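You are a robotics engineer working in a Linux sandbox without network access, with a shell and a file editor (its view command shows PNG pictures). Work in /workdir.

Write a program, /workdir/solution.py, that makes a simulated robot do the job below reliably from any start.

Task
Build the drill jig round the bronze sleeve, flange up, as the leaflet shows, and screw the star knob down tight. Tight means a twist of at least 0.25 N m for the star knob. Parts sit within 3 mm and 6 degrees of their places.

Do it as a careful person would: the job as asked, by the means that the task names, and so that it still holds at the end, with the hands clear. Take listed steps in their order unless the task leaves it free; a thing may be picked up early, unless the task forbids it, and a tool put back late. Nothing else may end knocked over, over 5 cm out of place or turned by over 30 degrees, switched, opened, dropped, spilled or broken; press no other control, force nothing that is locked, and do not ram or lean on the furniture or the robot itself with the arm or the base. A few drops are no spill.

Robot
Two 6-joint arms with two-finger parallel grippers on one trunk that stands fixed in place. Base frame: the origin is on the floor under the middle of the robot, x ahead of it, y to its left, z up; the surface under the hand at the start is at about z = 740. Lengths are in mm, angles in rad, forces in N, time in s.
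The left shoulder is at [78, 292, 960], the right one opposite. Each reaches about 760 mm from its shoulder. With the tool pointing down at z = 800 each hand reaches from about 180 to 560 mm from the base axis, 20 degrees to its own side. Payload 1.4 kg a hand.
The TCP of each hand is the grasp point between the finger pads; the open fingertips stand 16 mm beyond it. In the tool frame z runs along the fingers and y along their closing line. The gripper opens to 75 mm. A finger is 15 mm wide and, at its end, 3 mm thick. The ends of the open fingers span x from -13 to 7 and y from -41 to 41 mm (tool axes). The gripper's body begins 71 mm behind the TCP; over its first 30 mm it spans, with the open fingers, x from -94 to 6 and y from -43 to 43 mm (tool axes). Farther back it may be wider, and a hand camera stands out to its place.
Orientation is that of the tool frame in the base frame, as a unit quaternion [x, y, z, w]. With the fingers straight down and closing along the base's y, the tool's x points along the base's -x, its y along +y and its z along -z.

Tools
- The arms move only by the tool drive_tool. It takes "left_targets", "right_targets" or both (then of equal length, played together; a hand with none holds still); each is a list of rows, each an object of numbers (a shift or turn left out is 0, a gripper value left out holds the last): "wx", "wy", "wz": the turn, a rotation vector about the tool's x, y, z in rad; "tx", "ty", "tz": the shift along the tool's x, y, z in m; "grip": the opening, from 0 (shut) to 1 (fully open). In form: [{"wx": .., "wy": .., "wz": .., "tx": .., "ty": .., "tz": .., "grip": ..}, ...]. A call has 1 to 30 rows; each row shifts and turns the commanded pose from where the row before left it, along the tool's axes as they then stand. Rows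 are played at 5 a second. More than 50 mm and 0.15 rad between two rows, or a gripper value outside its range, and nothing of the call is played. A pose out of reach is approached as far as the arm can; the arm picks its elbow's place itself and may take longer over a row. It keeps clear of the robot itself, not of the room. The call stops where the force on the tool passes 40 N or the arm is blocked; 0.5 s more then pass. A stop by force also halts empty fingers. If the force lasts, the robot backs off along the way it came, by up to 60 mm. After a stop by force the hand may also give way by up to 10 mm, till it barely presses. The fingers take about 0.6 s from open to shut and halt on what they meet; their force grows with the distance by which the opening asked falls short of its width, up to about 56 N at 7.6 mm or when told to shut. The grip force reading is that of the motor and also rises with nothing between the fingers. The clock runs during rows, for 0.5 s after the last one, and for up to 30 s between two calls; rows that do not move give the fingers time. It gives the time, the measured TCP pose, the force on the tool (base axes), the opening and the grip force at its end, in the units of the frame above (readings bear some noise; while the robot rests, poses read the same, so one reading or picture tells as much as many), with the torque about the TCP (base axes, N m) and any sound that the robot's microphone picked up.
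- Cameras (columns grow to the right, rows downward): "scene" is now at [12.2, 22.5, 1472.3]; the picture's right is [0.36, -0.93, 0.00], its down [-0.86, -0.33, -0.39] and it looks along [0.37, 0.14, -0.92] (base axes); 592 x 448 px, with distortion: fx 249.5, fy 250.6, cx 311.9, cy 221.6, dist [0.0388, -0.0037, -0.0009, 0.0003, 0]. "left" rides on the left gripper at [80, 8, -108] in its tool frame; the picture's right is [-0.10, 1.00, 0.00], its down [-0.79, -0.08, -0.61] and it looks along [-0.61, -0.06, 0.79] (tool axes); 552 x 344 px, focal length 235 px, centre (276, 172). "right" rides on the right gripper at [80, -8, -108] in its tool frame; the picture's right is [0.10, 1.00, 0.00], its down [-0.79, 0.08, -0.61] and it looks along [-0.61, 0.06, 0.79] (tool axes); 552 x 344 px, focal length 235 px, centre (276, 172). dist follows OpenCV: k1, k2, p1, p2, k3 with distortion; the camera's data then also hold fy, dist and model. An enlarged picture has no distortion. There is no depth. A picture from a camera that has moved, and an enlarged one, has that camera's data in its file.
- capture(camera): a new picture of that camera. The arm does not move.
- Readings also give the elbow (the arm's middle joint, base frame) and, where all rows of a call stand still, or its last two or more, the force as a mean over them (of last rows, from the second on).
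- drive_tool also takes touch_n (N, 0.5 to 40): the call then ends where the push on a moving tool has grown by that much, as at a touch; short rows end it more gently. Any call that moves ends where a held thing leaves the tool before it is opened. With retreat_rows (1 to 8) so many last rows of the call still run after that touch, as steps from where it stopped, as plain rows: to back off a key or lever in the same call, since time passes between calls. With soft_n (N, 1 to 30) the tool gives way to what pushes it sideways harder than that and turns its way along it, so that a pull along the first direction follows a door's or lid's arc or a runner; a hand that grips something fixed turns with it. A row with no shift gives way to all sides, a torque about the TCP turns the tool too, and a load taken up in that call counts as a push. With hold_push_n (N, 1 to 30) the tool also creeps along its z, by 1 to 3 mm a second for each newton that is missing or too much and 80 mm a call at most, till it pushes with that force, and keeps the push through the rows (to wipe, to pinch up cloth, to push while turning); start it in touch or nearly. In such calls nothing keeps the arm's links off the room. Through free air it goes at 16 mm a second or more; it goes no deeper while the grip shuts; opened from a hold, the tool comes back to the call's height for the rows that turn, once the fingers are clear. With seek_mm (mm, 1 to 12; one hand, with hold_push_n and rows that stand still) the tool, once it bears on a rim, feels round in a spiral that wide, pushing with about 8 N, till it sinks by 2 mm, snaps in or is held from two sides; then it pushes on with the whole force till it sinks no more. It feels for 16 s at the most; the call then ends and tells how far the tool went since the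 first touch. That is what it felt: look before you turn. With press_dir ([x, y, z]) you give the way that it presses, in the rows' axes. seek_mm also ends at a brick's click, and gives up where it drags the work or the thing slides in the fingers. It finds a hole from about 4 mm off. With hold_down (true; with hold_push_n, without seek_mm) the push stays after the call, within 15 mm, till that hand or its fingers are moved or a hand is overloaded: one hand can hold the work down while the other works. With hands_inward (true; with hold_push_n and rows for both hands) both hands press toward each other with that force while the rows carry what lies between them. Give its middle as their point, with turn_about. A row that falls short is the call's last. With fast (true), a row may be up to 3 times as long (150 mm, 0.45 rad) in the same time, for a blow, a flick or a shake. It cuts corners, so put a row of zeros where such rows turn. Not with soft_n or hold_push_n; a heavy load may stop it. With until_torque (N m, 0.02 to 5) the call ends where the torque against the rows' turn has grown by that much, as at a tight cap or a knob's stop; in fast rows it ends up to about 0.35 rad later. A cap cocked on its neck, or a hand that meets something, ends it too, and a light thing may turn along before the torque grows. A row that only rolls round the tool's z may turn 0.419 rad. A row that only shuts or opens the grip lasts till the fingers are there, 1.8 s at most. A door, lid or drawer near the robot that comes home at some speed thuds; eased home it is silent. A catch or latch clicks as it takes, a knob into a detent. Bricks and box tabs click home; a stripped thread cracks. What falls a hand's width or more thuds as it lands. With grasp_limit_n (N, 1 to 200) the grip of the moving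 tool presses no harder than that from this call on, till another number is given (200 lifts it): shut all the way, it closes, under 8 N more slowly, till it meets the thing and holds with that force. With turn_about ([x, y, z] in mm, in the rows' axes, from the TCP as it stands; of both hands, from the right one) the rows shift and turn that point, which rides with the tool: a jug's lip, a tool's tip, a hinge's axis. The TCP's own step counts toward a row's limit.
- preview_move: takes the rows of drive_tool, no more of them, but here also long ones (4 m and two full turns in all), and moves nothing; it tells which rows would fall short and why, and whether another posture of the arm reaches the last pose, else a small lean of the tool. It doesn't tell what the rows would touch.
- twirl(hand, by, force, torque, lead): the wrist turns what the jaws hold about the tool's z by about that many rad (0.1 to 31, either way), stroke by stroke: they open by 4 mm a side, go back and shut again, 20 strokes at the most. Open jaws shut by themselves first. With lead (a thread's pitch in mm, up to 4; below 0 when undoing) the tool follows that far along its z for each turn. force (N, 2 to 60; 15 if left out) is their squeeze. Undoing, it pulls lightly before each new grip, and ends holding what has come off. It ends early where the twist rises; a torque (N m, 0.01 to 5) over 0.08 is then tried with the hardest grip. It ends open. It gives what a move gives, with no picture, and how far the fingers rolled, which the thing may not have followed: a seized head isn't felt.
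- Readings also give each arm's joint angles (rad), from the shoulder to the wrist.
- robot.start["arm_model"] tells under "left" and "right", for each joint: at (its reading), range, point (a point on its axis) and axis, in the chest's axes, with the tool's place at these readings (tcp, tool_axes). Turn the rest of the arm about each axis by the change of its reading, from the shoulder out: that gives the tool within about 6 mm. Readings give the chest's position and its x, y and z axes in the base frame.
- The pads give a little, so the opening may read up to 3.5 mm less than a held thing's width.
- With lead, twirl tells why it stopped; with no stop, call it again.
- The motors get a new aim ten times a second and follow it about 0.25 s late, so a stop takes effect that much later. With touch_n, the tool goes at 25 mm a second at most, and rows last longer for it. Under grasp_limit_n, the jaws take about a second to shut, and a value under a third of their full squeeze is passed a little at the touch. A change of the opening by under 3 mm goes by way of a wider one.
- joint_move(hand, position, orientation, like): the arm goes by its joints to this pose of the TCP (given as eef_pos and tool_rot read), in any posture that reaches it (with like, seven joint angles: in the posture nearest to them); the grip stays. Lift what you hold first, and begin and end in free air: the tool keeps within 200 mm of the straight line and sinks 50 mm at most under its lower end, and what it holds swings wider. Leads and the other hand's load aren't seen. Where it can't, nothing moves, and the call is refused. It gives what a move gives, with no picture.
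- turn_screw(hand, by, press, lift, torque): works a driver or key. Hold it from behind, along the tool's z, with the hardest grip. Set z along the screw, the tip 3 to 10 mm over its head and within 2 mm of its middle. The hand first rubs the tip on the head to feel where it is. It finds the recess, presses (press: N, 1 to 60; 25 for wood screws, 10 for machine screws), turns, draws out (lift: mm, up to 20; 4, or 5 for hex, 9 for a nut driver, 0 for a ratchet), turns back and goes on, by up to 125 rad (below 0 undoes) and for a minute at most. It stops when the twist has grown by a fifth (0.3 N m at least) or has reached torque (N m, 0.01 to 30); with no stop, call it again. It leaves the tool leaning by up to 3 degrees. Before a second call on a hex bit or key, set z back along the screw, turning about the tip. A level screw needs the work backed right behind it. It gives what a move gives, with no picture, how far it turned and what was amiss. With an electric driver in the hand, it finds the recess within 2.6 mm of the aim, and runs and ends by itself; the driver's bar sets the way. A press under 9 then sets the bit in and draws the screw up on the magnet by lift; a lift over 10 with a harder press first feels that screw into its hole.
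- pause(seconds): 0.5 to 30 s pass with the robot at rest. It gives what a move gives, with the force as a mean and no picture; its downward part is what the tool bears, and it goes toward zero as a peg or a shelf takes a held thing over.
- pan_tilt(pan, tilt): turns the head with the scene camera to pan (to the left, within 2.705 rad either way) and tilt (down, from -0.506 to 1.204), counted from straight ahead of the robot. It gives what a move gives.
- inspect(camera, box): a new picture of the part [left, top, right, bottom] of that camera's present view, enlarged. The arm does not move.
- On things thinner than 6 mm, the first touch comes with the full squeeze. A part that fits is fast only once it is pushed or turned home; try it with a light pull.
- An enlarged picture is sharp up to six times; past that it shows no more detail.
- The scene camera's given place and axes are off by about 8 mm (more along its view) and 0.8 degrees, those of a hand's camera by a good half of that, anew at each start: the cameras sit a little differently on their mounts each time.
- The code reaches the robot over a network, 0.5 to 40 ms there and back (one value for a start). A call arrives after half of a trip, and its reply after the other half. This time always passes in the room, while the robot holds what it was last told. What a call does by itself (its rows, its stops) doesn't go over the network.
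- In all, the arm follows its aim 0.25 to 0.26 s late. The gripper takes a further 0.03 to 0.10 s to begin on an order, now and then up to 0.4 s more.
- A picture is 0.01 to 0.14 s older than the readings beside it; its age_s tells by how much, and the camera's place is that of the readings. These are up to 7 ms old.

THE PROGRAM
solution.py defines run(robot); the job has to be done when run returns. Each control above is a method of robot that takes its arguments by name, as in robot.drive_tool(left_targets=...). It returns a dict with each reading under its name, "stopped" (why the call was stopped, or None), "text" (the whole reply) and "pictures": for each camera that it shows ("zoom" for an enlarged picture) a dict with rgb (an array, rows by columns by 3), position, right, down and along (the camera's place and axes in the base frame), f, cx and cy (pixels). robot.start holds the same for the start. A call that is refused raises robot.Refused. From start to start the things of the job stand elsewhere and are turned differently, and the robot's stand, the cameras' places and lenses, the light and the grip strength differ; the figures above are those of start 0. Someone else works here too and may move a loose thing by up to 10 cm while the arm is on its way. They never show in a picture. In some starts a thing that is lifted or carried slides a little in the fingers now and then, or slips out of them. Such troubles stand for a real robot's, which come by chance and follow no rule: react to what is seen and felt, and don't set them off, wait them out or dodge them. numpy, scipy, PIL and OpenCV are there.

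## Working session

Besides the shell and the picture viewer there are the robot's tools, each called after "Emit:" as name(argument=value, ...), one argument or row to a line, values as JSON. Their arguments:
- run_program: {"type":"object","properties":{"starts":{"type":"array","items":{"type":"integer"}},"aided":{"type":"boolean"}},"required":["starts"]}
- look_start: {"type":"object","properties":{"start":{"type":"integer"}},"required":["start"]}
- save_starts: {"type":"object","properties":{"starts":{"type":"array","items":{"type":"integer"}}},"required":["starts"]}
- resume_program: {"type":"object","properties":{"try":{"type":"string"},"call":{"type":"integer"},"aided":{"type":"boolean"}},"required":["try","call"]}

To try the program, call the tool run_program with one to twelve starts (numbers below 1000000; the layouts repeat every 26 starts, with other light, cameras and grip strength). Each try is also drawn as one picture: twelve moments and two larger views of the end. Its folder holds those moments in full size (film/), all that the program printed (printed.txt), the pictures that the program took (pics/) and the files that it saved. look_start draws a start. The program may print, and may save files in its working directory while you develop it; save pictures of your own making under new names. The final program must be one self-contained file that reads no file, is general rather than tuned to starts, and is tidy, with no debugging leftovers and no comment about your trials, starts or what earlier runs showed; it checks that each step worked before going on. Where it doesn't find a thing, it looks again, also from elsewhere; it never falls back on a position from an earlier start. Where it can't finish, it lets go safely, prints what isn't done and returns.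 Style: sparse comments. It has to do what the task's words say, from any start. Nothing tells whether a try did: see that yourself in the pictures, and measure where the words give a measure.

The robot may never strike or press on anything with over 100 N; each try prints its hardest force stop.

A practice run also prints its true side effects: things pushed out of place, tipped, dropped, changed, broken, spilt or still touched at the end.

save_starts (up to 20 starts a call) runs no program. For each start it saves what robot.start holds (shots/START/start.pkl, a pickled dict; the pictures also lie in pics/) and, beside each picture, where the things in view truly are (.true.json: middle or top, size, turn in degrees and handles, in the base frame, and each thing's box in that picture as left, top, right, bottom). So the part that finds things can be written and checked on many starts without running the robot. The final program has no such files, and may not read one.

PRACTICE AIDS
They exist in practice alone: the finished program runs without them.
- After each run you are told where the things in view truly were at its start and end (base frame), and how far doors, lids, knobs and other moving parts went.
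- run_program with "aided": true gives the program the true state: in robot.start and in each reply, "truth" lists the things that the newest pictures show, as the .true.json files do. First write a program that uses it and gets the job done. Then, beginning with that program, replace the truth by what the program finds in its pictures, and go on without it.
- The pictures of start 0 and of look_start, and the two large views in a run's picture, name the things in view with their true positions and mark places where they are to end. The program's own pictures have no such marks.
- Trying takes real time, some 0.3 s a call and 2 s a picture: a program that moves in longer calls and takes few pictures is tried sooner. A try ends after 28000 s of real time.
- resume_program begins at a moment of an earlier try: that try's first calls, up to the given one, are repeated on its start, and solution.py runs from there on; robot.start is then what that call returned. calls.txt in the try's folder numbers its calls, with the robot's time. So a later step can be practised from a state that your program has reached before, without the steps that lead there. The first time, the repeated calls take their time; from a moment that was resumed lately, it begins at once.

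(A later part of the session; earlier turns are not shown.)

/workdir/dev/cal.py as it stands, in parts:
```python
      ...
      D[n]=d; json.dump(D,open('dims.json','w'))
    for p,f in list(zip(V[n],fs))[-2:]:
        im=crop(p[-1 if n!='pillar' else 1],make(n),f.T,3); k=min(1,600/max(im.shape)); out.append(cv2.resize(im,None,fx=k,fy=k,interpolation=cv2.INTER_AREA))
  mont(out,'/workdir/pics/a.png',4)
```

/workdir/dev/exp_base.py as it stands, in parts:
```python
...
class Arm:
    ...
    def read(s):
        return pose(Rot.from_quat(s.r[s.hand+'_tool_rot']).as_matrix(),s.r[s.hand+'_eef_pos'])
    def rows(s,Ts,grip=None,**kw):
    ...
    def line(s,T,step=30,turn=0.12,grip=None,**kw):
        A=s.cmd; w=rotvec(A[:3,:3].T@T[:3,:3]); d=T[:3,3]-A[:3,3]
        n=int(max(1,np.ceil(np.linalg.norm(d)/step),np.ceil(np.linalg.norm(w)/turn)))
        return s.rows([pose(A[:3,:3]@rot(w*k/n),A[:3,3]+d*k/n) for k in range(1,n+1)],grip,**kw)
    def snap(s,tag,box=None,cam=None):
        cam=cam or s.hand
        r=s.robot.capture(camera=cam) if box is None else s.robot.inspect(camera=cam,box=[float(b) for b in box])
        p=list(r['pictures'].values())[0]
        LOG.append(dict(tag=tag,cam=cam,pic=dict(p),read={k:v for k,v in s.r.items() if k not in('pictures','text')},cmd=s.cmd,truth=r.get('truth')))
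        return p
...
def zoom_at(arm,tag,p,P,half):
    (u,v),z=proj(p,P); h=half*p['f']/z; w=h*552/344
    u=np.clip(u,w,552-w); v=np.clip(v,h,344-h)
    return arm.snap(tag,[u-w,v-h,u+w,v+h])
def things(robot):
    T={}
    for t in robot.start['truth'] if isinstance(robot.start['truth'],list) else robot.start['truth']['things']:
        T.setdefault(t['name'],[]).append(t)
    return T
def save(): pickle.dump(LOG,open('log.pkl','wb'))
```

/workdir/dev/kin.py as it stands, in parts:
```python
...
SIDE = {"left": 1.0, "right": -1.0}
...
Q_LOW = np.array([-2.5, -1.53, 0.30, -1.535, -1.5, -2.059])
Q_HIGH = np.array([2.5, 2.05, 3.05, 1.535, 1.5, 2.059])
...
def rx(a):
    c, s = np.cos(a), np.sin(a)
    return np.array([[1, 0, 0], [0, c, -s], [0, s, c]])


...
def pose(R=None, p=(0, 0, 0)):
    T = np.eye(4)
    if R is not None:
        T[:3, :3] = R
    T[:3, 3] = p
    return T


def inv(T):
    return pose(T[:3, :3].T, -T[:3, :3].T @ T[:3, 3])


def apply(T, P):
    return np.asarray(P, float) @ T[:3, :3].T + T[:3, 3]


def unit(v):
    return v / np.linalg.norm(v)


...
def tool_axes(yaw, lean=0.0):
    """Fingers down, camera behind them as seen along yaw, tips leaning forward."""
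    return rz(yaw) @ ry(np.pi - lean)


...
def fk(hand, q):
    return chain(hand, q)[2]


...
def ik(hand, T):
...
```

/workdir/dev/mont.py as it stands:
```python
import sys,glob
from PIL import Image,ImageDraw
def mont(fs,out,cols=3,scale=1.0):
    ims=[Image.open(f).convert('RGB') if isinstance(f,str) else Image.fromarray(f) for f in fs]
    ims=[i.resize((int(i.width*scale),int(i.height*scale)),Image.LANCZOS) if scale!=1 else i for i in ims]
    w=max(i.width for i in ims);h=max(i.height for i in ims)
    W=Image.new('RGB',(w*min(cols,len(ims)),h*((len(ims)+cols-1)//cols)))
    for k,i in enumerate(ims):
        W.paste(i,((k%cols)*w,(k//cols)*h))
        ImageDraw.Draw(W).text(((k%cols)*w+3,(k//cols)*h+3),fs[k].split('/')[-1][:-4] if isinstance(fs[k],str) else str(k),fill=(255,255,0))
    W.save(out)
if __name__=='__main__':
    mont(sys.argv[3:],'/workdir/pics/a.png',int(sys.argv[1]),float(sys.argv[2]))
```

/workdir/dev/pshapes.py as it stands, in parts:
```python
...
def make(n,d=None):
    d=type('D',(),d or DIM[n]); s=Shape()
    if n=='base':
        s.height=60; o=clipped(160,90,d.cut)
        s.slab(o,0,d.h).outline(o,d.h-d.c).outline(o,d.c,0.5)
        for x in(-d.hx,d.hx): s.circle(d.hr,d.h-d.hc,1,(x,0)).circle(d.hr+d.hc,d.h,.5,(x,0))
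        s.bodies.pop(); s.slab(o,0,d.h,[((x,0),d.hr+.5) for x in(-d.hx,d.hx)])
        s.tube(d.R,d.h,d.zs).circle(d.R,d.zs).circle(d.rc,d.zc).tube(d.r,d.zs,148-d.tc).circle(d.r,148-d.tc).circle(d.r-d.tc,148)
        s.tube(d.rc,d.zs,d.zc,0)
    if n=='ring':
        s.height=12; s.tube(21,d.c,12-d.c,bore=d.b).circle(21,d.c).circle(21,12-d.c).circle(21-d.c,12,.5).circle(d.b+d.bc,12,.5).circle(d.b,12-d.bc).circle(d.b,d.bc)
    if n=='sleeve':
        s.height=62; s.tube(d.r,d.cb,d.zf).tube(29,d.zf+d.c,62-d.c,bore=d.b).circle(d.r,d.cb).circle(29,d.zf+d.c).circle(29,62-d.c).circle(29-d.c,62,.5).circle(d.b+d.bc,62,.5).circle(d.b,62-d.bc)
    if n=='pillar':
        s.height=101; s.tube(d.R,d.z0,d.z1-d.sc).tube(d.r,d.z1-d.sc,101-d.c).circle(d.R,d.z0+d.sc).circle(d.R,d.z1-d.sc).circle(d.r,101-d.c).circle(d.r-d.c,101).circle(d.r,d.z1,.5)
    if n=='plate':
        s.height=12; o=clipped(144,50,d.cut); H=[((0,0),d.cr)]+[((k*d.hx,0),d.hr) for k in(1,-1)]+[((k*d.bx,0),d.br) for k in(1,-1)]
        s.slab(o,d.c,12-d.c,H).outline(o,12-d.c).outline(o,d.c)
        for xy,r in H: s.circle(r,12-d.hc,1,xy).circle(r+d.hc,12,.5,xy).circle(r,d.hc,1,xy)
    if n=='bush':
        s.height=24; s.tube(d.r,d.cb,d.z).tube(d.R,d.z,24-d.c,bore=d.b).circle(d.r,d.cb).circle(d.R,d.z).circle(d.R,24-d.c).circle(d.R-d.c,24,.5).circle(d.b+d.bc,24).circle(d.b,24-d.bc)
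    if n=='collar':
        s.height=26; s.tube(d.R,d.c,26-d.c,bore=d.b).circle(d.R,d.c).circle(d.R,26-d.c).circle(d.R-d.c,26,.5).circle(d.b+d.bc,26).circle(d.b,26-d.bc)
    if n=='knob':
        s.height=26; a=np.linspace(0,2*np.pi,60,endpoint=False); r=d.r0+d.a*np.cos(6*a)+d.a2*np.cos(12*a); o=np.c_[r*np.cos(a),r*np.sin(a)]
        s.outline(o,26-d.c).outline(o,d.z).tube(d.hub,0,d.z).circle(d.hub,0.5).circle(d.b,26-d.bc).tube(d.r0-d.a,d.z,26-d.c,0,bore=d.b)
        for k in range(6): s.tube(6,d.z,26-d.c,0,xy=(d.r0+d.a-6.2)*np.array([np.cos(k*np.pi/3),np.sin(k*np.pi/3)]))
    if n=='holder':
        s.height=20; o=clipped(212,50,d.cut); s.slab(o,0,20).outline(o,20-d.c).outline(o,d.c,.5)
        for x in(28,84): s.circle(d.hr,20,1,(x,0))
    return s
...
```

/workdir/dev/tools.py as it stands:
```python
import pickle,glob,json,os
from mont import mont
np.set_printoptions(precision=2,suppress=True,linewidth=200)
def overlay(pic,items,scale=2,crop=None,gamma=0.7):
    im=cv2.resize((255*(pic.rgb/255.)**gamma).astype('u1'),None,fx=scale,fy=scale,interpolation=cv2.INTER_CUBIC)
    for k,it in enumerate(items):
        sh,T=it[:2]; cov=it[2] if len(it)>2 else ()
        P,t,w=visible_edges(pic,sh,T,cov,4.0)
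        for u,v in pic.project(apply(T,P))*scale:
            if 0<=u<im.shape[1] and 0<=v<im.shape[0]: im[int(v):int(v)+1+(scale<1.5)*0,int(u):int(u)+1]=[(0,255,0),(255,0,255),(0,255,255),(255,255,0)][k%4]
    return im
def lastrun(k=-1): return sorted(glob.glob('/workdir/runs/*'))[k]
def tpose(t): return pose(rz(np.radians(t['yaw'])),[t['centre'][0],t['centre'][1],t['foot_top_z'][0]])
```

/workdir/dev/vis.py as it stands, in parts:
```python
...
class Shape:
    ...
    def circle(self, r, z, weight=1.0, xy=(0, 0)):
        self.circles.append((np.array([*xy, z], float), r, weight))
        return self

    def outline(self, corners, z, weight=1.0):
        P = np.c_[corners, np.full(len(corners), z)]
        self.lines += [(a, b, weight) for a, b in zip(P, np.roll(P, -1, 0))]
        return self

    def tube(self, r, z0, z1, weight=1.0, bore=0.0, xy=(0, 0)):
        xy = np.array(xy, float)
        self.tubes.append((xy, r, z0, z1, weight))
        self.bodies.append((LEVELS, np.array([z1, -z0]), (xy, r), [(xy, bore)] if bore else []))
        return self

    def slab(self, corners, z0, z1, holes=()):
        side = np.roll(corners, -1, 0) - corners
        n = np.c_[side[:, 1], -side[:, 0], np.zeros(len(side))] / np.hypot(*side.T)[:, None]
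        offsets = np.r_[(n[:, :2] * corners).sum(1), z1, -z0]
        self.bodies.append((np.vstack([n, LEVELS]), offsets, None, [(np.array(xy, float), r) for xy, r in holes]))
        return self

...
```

View /workdir/pics/a.png

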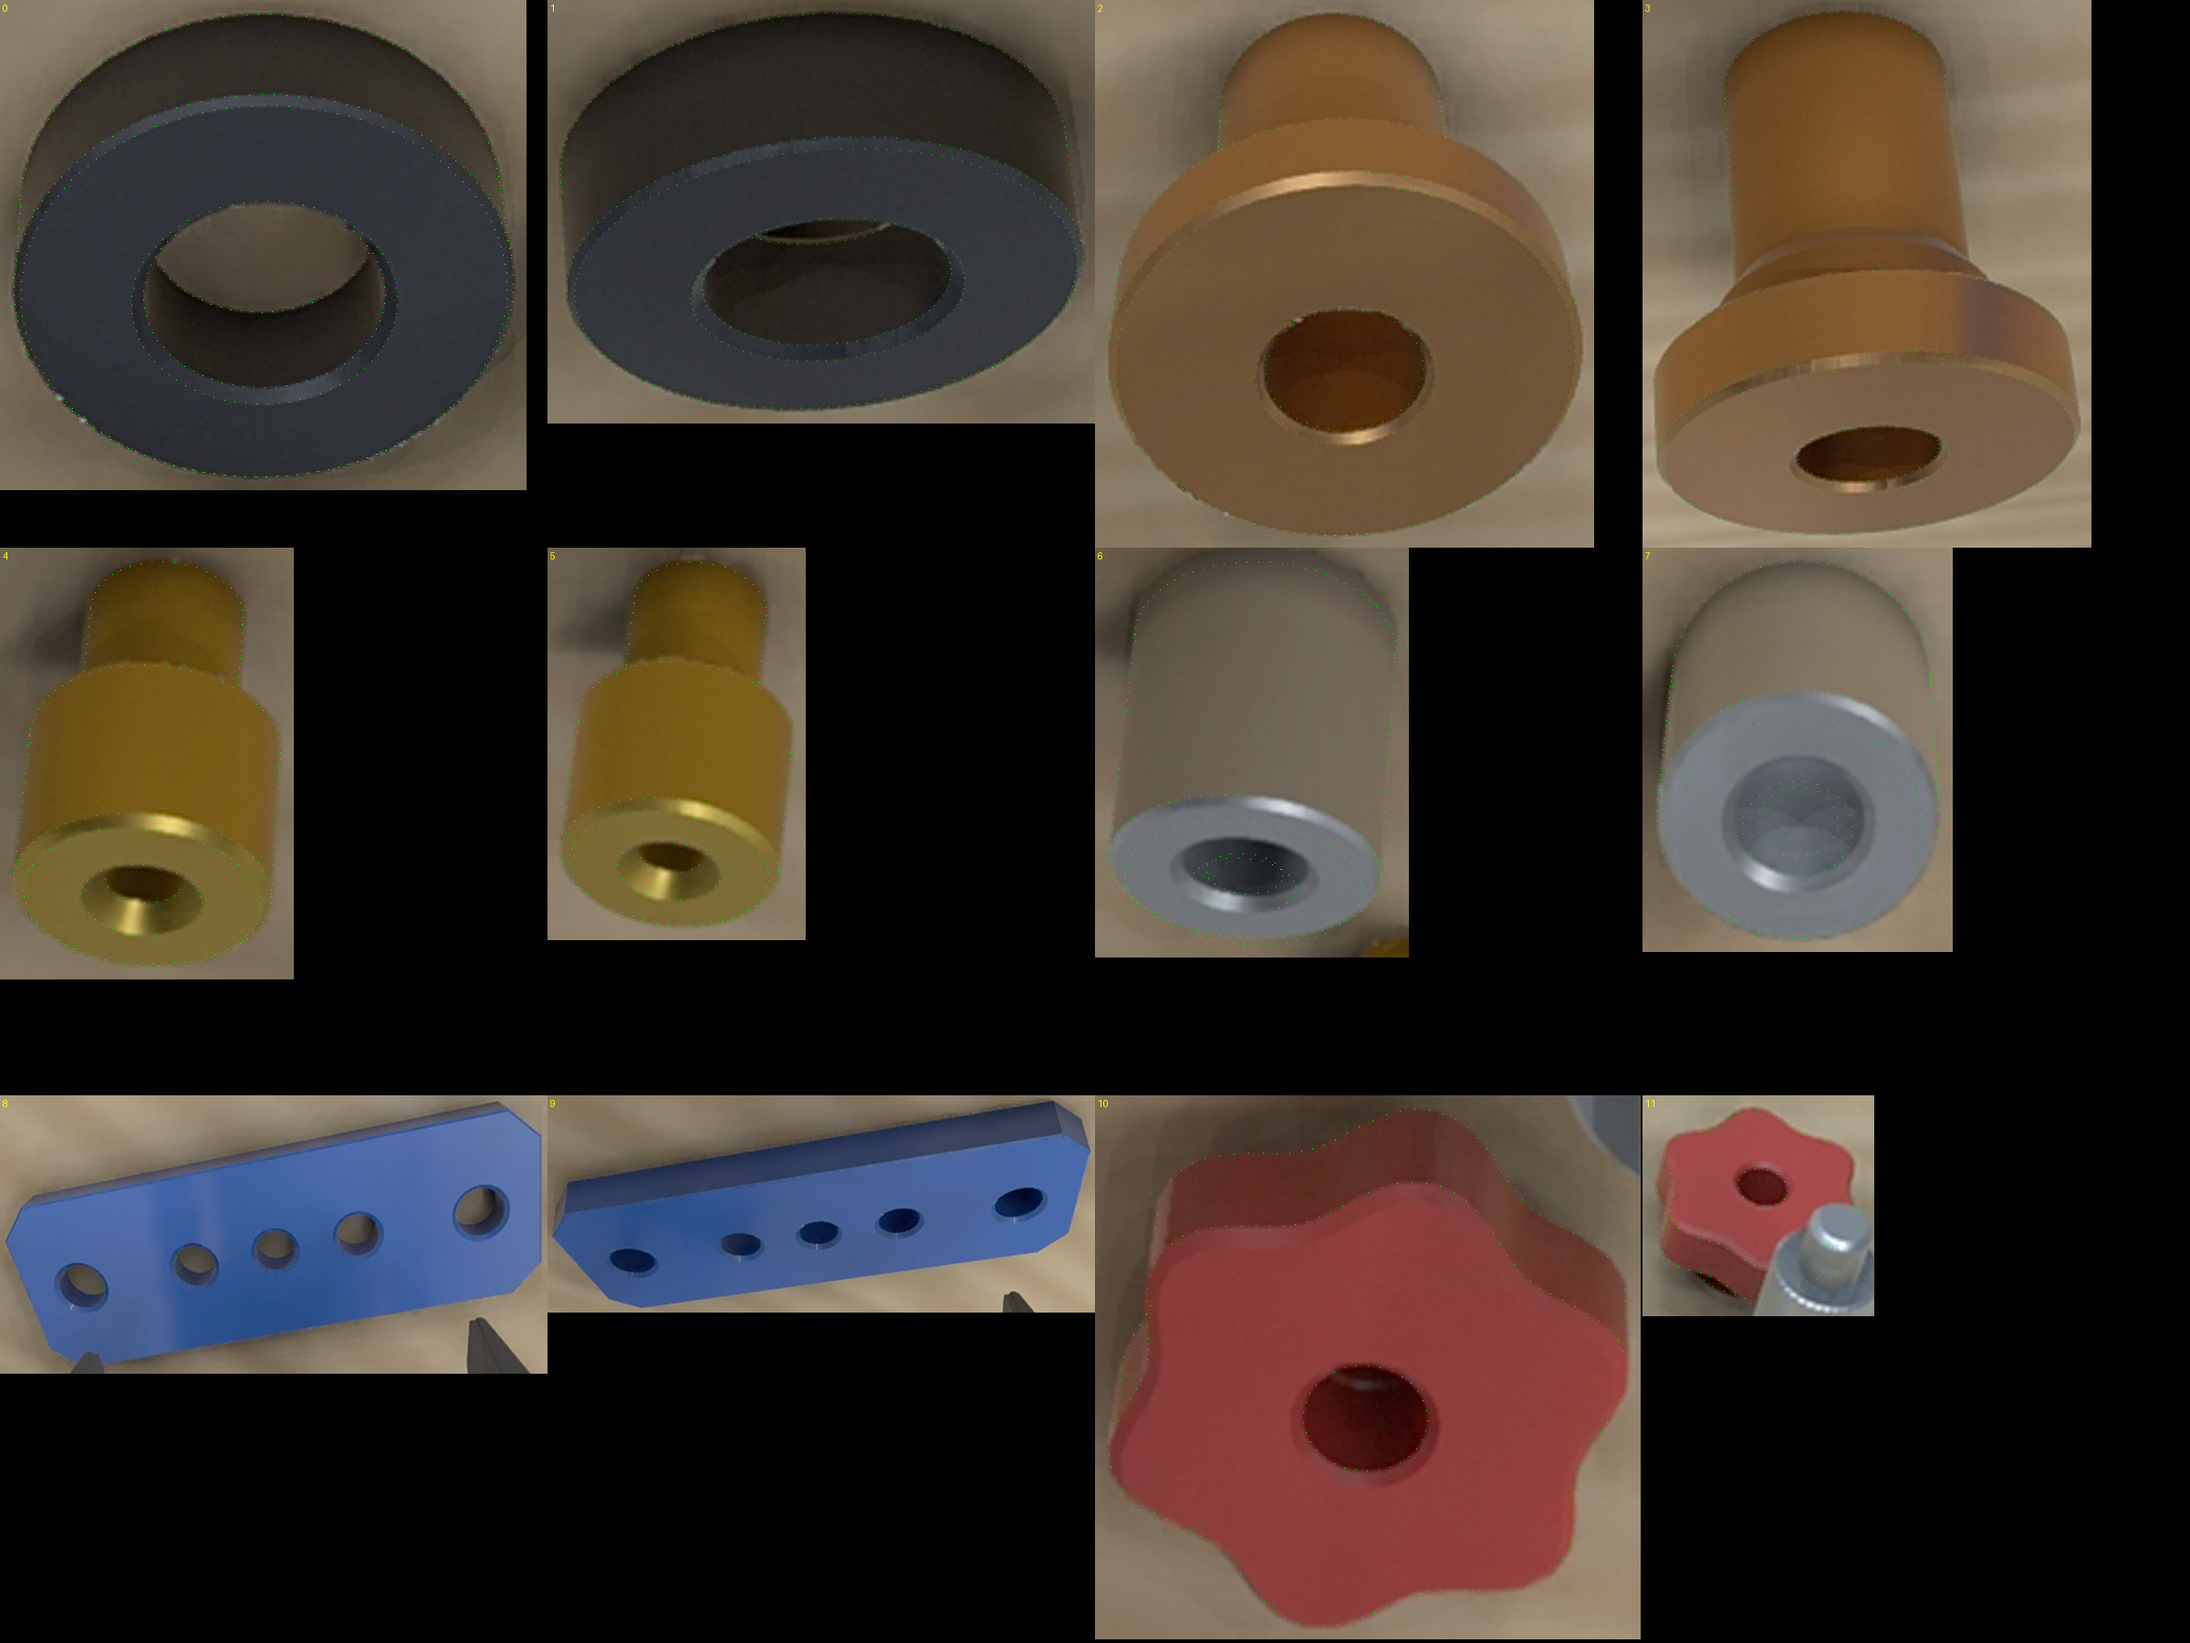

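```bash
cd /workdir/dev; python3 - <<'E'
import json
D=json.load(open('dims.json'))
D['collar']=dict(R=12,c=0.8,b=5.5,bc=1.2); D['knob'].update(r0=21,a=2,hub=11.8,b=5.3)
D['base']=dict(h=16,cut=12,c=0.6,hx=56,hr=6.3,hc=1.2,R=9.7,zs=86,zc=90,rc=6,r=5,tc=1.2)
json.dump(D,open('dims.json','w'))
E
sed -i "s/for p,f in list(zip(V\[n\],fs))\[-2:\]:/for p,f in list(zip(V[n],fs))[-2:]:\n      for pp in ([p[1],p[3]] if n=='base' else [p[-1 if n!='pillar' else 1]]):/; s/im=crop(p\[-1 if n!='pillar' else 1\],make(n),f.T,3); k=min(1,600\/max(im.shape))/im=crop(pp,make(n),f.T,2); k=min(1,700\/max(im.shape))/" cal.py
sed -i 's/im\[int(v):int(v)+1+(scale<1.5)\*0,int(u):int(u)+1\]/im[int(v-.5):int(v-.5)+1+(scale>1.5),int(u-.5):int(u-.5)+1+(scale>1.5)]/' tools.py
time python3 cal.py fit base pillar holder
```

```text
base [0.72, 0.73, 0.72, 0.58, 0.64]
base {'h': 17.3, 'cut': 11.2, 'c': 0.6, 'hx': 56.5, 'hr': 6.1, 'hc': 0.2, 'R': 9.6, 'zs': 86, 'zc': 88.5, 'rc': 3, 'r': 5, 'tc': 1.2} [0.79, 0.79, 0.78, 0.75, 0.62]
pillar [0.71, 0.65, 0.64]
pillar {'R': 10.5, 'z0': 11.9, 'z1': 87.5, 'r': 6, 'c': 1.5, 'sc': 1.5} [0.78, 0.77, 0.74]
holder [0.78, 0.89, 0.74, 0.81]
holder {'cut': 3.2, 'hr': 6.5, 'c': 0.5} [0.78, 0.9, 0.76, 0.82]
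real	0m49.136s
user	0m48.816s
sys	0m0.486s
```

View /workdir/pics/a.png

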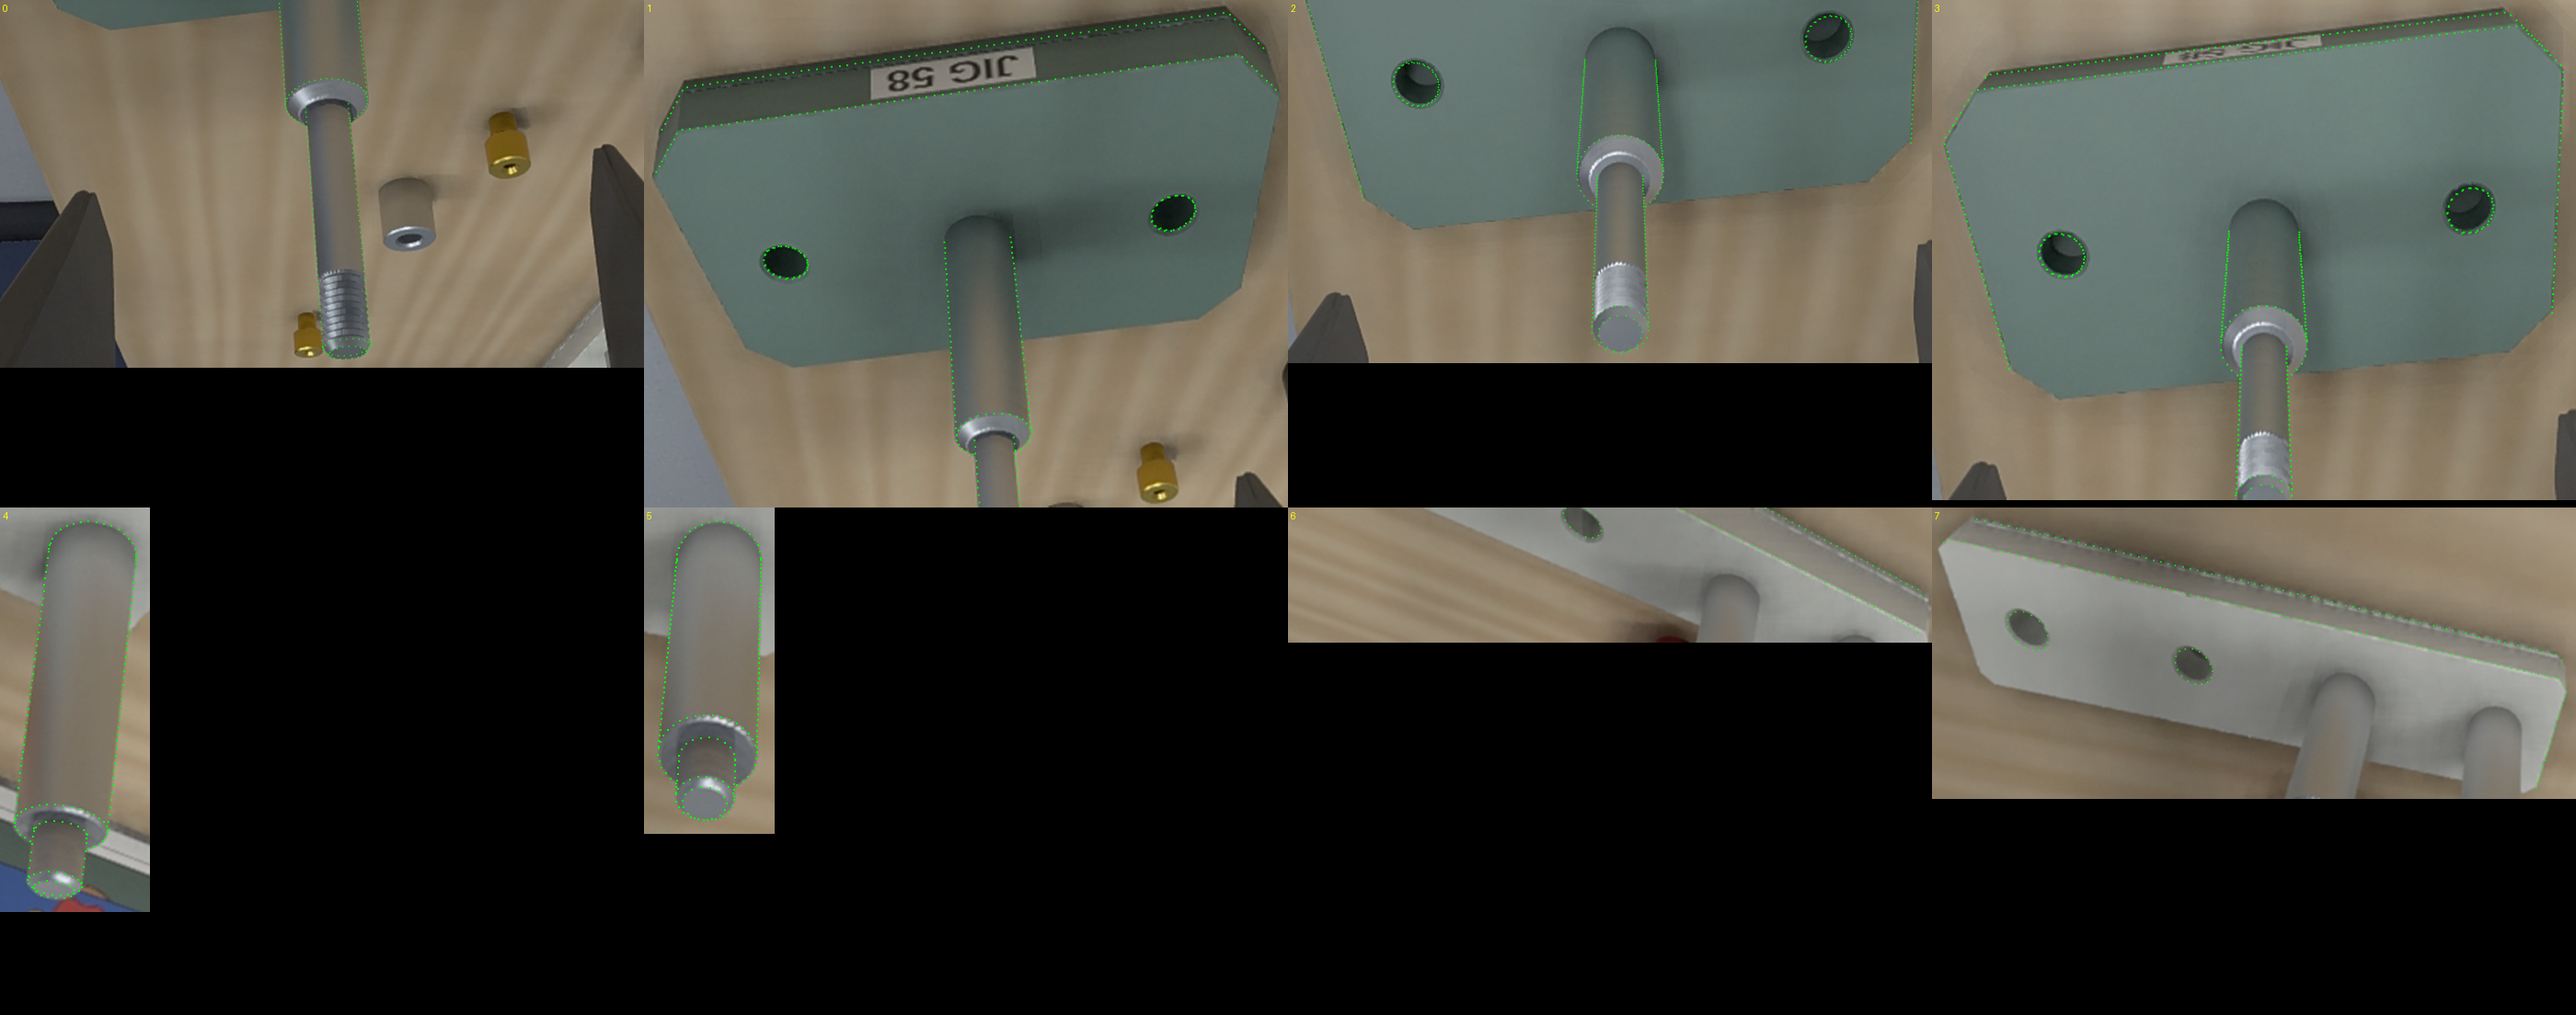

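```bash
cd /workdir/dev; python3 - <<'E'
import json,re
D=json.load(open('dims.json'))
D['base']=dict(h=20,cut=11.5,c=0.6,hx=56,hr=6.2,hc=1.2,R=9.6,zs=88,zc=91,rc=7,r=5,tc=1.2,cb=0.3,zt=130)
D['pillar']=dict(R=10.5,z0=14,z1=88,r=6,c=1.5,sc=.8)
json.dump(D,open('dims.json','w'))
s=open('pshapes.py').read()
s=s.replace("s.slab(o,0,d.h).outline(o,d.h-d.c).outline(o,d.c,0.5)","s.slab(o,0,d.h).outline(o,d.h-d.c).outline(o,d.cb,0.5)").replace("s.slab(o,0,d.h,[(","s.slab(o,0,d.h-d.c,[(")
s=s.replace("s.tube(d.rc,d.zs,d.zc,0)","s.circle(d.r,d.zt,.5).circle(d.R,d.h,.5)").replace("s.slab(o,0,20).outline","s.slab(o,0,20-d.c).outline")
s=s.replace(".circle(d.R,d.z0+d.sc)",".circle(d.R,d.z0+.3)")
open('pshapes.py','w').write(s)
E
sed -i "s/mont(out,'\/workdir\/pics\/a.png',4)/mont(out,'\/workdir\/pics\/a.png',3,.7)/" cal.py
time python3 cal.py fit base pillar collar holder
```

```text
base [0.79, 0.8, 0.81, 0.71, 0.72]
base {'h': 20, 'cut': 12.0, 'c': 0.6, 'hx': 56, 'hr': 6.2, 'hc': 1.0, 'R': 9.6, 'zs': 87.5, 'zc': 91, 'rc': 4, 'r': 5, 'tc': 1.2, 'cb': 0.8, 'zt': 131.6} [0.81, 0.83, 0.84, 0.78, 0.77]
pillar [0.74, 0.71, 0.67]
pillar {'R': 10.5, 'z0': 12.5, 'z1': 87, 'r': 6, 'c': 1.5, 'sc': 1.1} [0.79, 0.77, 0.73]
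collar [0.1, 0.61, 0.66]
collar {'R': 12, 'c': 0.6, 'b': 5.3, 'bc': 1.2} [0.08, 0.7, 0.68]
holder [0.74, 0.77, 0.69, 0.7]
holder {'cut': 3.7, 'hr': 5.7, 'c': 1.5} [0.8, 0.77, 0.67, 0.74]
real	0m52.274s
user	0m52.072s
sys	0m0.403s
```

View /workdir/pics/a.png

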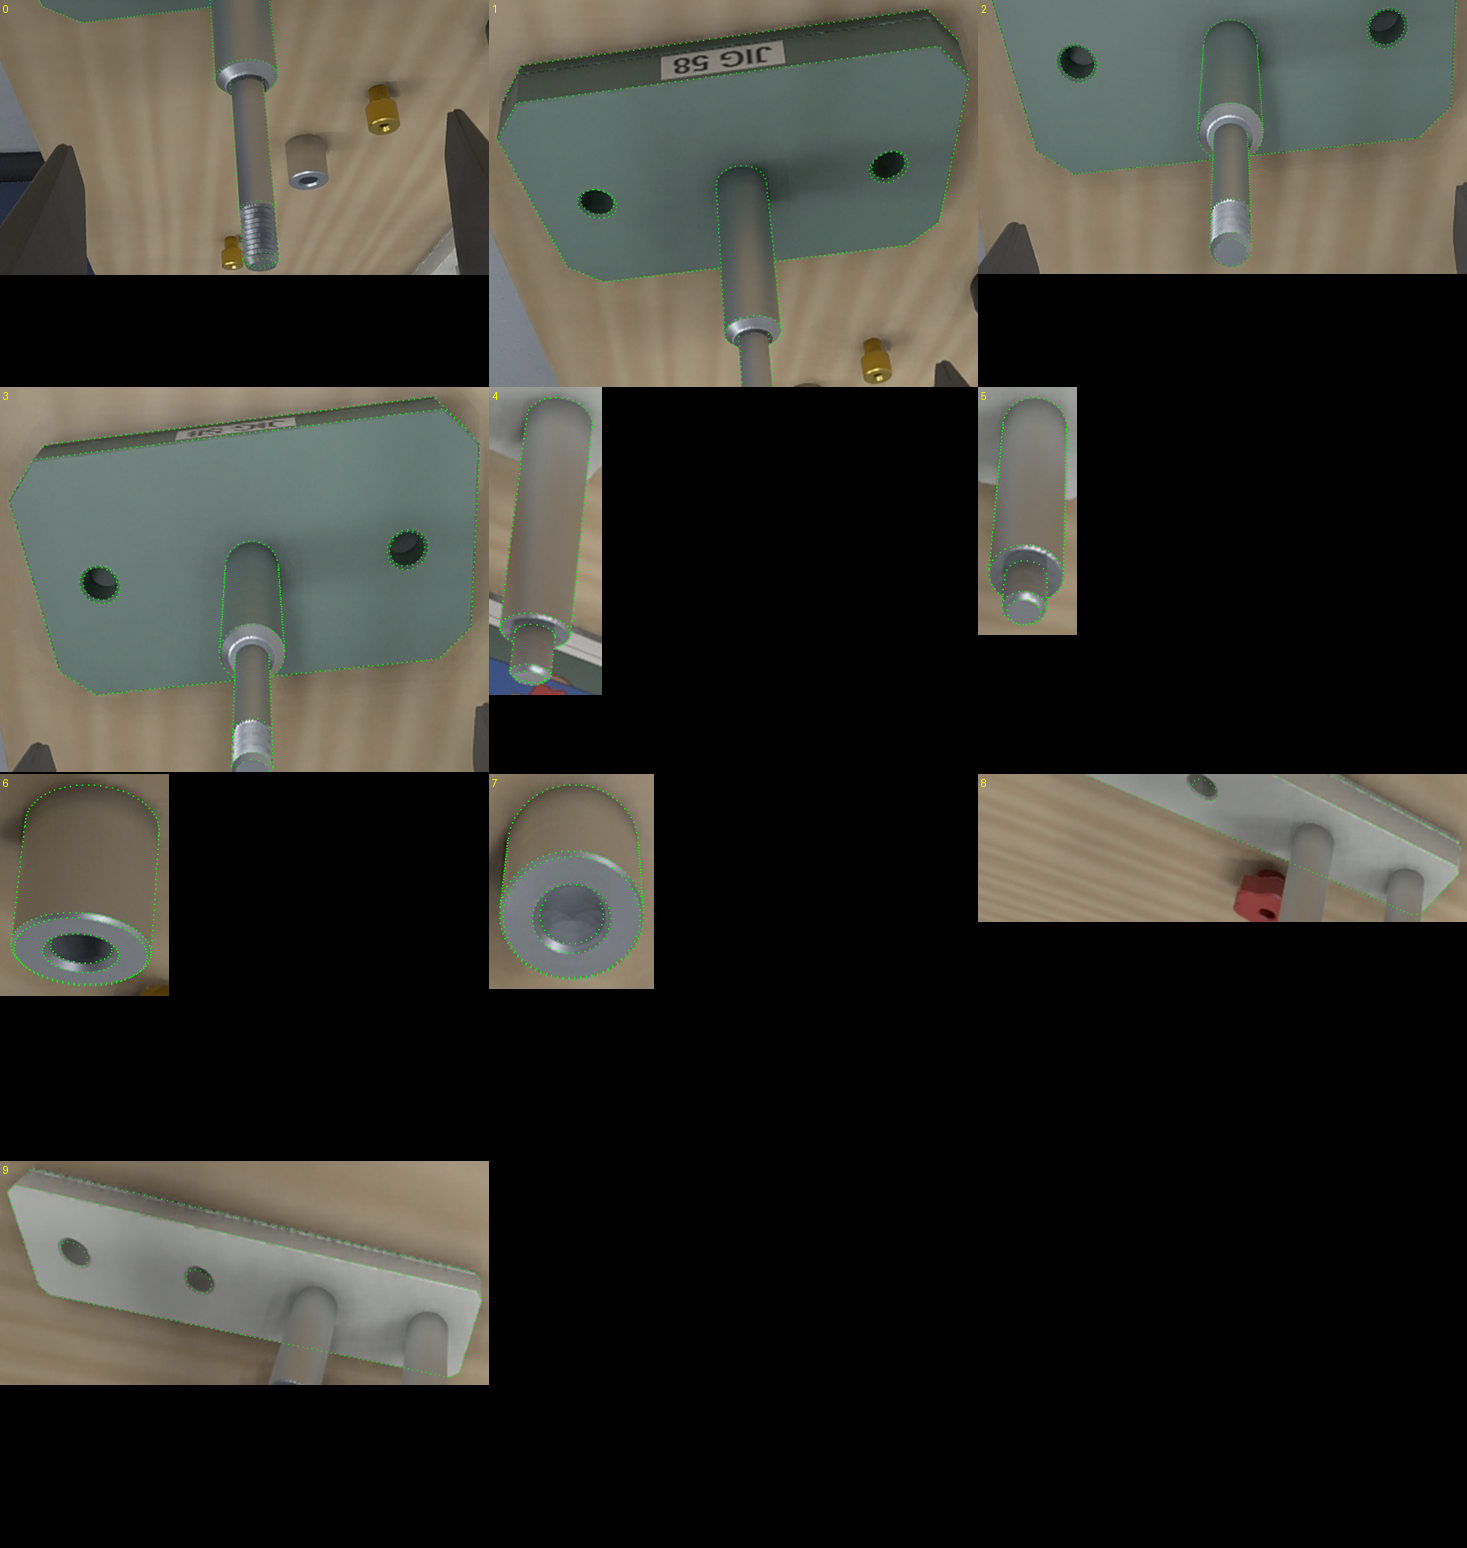

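```bash
cd /workdir/dev; cat > e4.py <<'E'
def run(robot):
    T=things(robot); rng=np.random.default_rng(1)
    b=np.array(T['jig base'][0]['centre'])
    A={h:Arm(robot,h) for h in SIDE}
    def park(a): 
        H=a.cmd.copy(); H[2,3]=max(H[2,3],950); a.line(H); a.line(pose(tool_axes(0.3*SIDE[a.hand]),[240,420*SIDE[a.hand],980]))
    for a in A.values(): park(a)
    for h,a in A.items():
        a.snap('fingers',[176,105,376,230])
        def shot(tag):
            X=a.read()@pose(None,[80,8*SIDE[h],-108.3]); al=unit(np.array([-0.61,-0.06*SIDE[h],0.79])); ri=unit(np.array([-0.1*SIDE[h],1,0]))
            p=dict(position=X[:3,3],along=X[:3,:3]@al,right=X[:3,:3]@ri,down=X[:3,:3]@np.cross(al,ri),f=234.7,cx=276,cy=172)
            zoom_at(a,tag,p,b-[0,0,15],115)
        n=0
        rad=np.arctan2(b[1]-300*SIDE[h],b[0]-60)
        for it in range(3000):
            G=pose(tool_axes(rad+rng.uniform(-1.6,1.6),rng.uniform(-0.25,0.5))@rx(rng.normal()*0.1),b+[rng.uniform(-70,70),rng.uniform(-70,70),rng.uniform(110,150)])
            q=ik(h,G)
            if q is None or np.any(q<Q_LOW+.05) or np.any(q>Q_HIGH-.05): continue
            c=apply(inv(G),b-[0,0,50])-[80,8*SIDE[h],-108]; c=unit(c)
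            if c@unit(np.array([-0.35,0,0.93]))<0.975: continue
            if n==0: H=G.copy(); H[2,3]=960; a.line(H)
            a.line(G); shot('pose'); n+=1
            if n==1:
                for j in range(6):
                    for s in (1,-1):
                        dq=np.zeros(6); dq[j]=0.035*s
                        if j in (1,2) : dq[j]=0.04*s
                        a.rows([fk(h,q+dq),fk(h,q+dq),fk(h,q+dq),G]); shot('rev%d%+d'%(j,s))
            if n>=16: break
        park(a)
    save()
E
cat kin.py exp_base.py e4.py > ../solution.py
```

```text
(no output)
```

Emit:
run_program(
  starts=[0,1,3],
  aided=true,
)

```text
start 0: the program ran to its end; ended at 127 s after 124 calls; force stops 0; side effects: none; picture: runs/008_start0/film.png
truly, at the start (base frame, mm): jig base middle [319.0, 145.0, 814.0], turned -171.0 degrees; rest ring middle [464.0, 63.0, 746.0], turned 159.0 degrees; bronze sleeve middle [504.0, 238.0, 771.0], turned -69.0 degrees; guide pillar middle [529.0, -174.0, 796.0], turned -92.0 degrees; drill bush middle [327.0, -195.0, 752.0], turned -138.0 degrees; guide pillar middle [526.0, -230.0, 796.0], turned -92.0 degrees; drill bush middle [402.0, 7.0, 752.0], turned 160.0 degrees; bush plate middle [433.0, 356.0, 746.0], turned -41.0 degrees; clamping collar middle [368.0, -50.0, 753.0], turned -83.0 degrees; star knob middle [600.0, -243.0, 753.0], turned 175.0 degrees; pillar holder middle [525.0, -258.0, 750.0], turned -92.0 degrees
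truly, at the end (base frame, mm): jig base middle [319.0, 145.0, 814.0], turned -171.0 degrees; rest ring middle [464.0, 63.0, 746.0], turned 159.0 degrees; bronze sleeve middle [504.0, 238.0, 771.0], turned -69.0 degrees; guide pillar middle [529.0, -174.0, 796.0], turned -92.0 degrees; drill bush middle [327.0, -195.0, 752.0], turned -138.0 degrees; guide pillar middle [526.0, -230.0, 796.0], turned -92.0 degrees; drill bush middle [402.0, 7.0, 752.0], turned 160.0 degrees; bush plate middle [433.0, 356.0, 746.0], turned -41.0 degrees; clamping collar middle [368.0, -50.0, 753.0], turned -83.0 degrees; star knob middle [600.0, -243.0, 753.0], turned 175.0 degrees; pillar holder middle [525.0, -258.0, 750.0], turned -92.0 degrees

start 1: the program ran to its end; ended at 122 s after 124 calls; force stops 0; side effects: none; picture: runs/008_start1/film.png
truly, at the start (base frame, mm): jig base middle [337.0, 122.0, 814.0], turned -179.0 degrees; rest ring middle [448.0, 223.0, 746.0], turned 97.0 degrees; bronze sleeve middle [461.0, 396.0, 771.0], turned -18.0 degrees; guide pillar middle [500.0, -147.0, 796.0], turned -90.0 degrees; drill bush middle [309.0, -113.0, 752.0], turned 124.0 degrees; guide pillar middle [500.0, -203.0, 796.0], turned -90.0 degrees; drill bush middle [551.0, -77.0, 752.0], turned -136.0 degrees; bush plate middle [535.0, 64.0, 746.0], turned -81.0 degrees; clamping collar middle [354.0, 11.0, 753.0], turned 117.0 degrees; star knob middle [441.0, -60.0, 753.0], turned 171.0 degrees; pillar holder middle [500.0, -231.0, 750.0], turned -90.0 degrees
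truly, at the end (base frame, mm): jig base middle [337.0, 122.0, 814.0], turned -179.0 degrees; rest ring middle [448.0, 223.0, 746.0], turned 97.0 degrees; bronze sleeve middle [461.0, 396.0, 771.0], turned -18.0 degrees; guide pillar middle [500.0, -147.0, 796.0], turned -90.0 degrees; drill bush middle [309.0, -113.0, 752.0], turned 124.0 degrees; guide pillar middle [500.0, -203.0, 796.0], turned -90.0 degrees; drill bush middle [551.0, -77.0, 752.0], turned -136.0 degrees; bush plate middle [535.0, 64.0, 746.0], turned -81.0 degrees; clamping collar middle [354.0, 11.0, 753.0], turned 117.0 degrees; star knob middle [441.0, -60.0, 753.0], turned 171.0 degrees; pillar holder middle [500.0, -231.0, 750.0], turned -90.0 degrees

start 3: the program ran to its end; ended at 130 s after 124 calls; force stops 0; side effects: none; picture: runs/008_start3/film.png
truly, at the start (base frame, mm): jig base middle [437.0, 110.0, 814.0], turned -175.0 degrees; rest ring middle [284.0, 372.0, 746.0], turned 130.0 degrees; guide pillar middle [494.0, -25.0, 796.0], turned -86.0 degrees; drill bush middle [594.0, 103.0, 752.0], turned -163.0 degrees; guide pillar middle [498.0, -81.0, 796.0], turned -86.0 degrees; drill bush middle [428.0, -10.0, 752.0], turned -56.0 degrees; bush plate middle [393.0, 528.0, 746.0], turned -79.0 degrees; clamping collar middle [510.0, 228.0, 753.0], turned -126.0 degrees; star knob middle [307.0, -33.0, 753.0], turned -55.0 degrees; pillar holder middle [500.0, -109.0, 750.0], turned -86.0 degrees
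truly, at the end (base frame, mm): jig base middle [437.0, 110.0, 814.0], turned -175.0 degrees; rest ring middle [284.0, 372.0, 746.0], turned 130.0 degrees; bronze sleeve middle [509.0, 446.0, 771.0], turned -134.0 degrees; guide pillar middle [494.0, -25.0, 796.0], turned -86.0 degrees; drill bush middle [594.0, 103.0, 752.0], turned -163.0 degrees; guide pillar middle [498.0, -81.0, 796.0], turned -86.0 degrees; drill bush middle [428.0, -10.0, 752.0], turned -56.0 degrees; bush plate middle [393.0, 528.0, 746.0], turned -79.0 degrees; clamping collar middle [510.0, 228.0, 753.0], turned -126.0 degrees; star knob middle [307.0, -33.0, 753.0], turned -55.0 degrees
```

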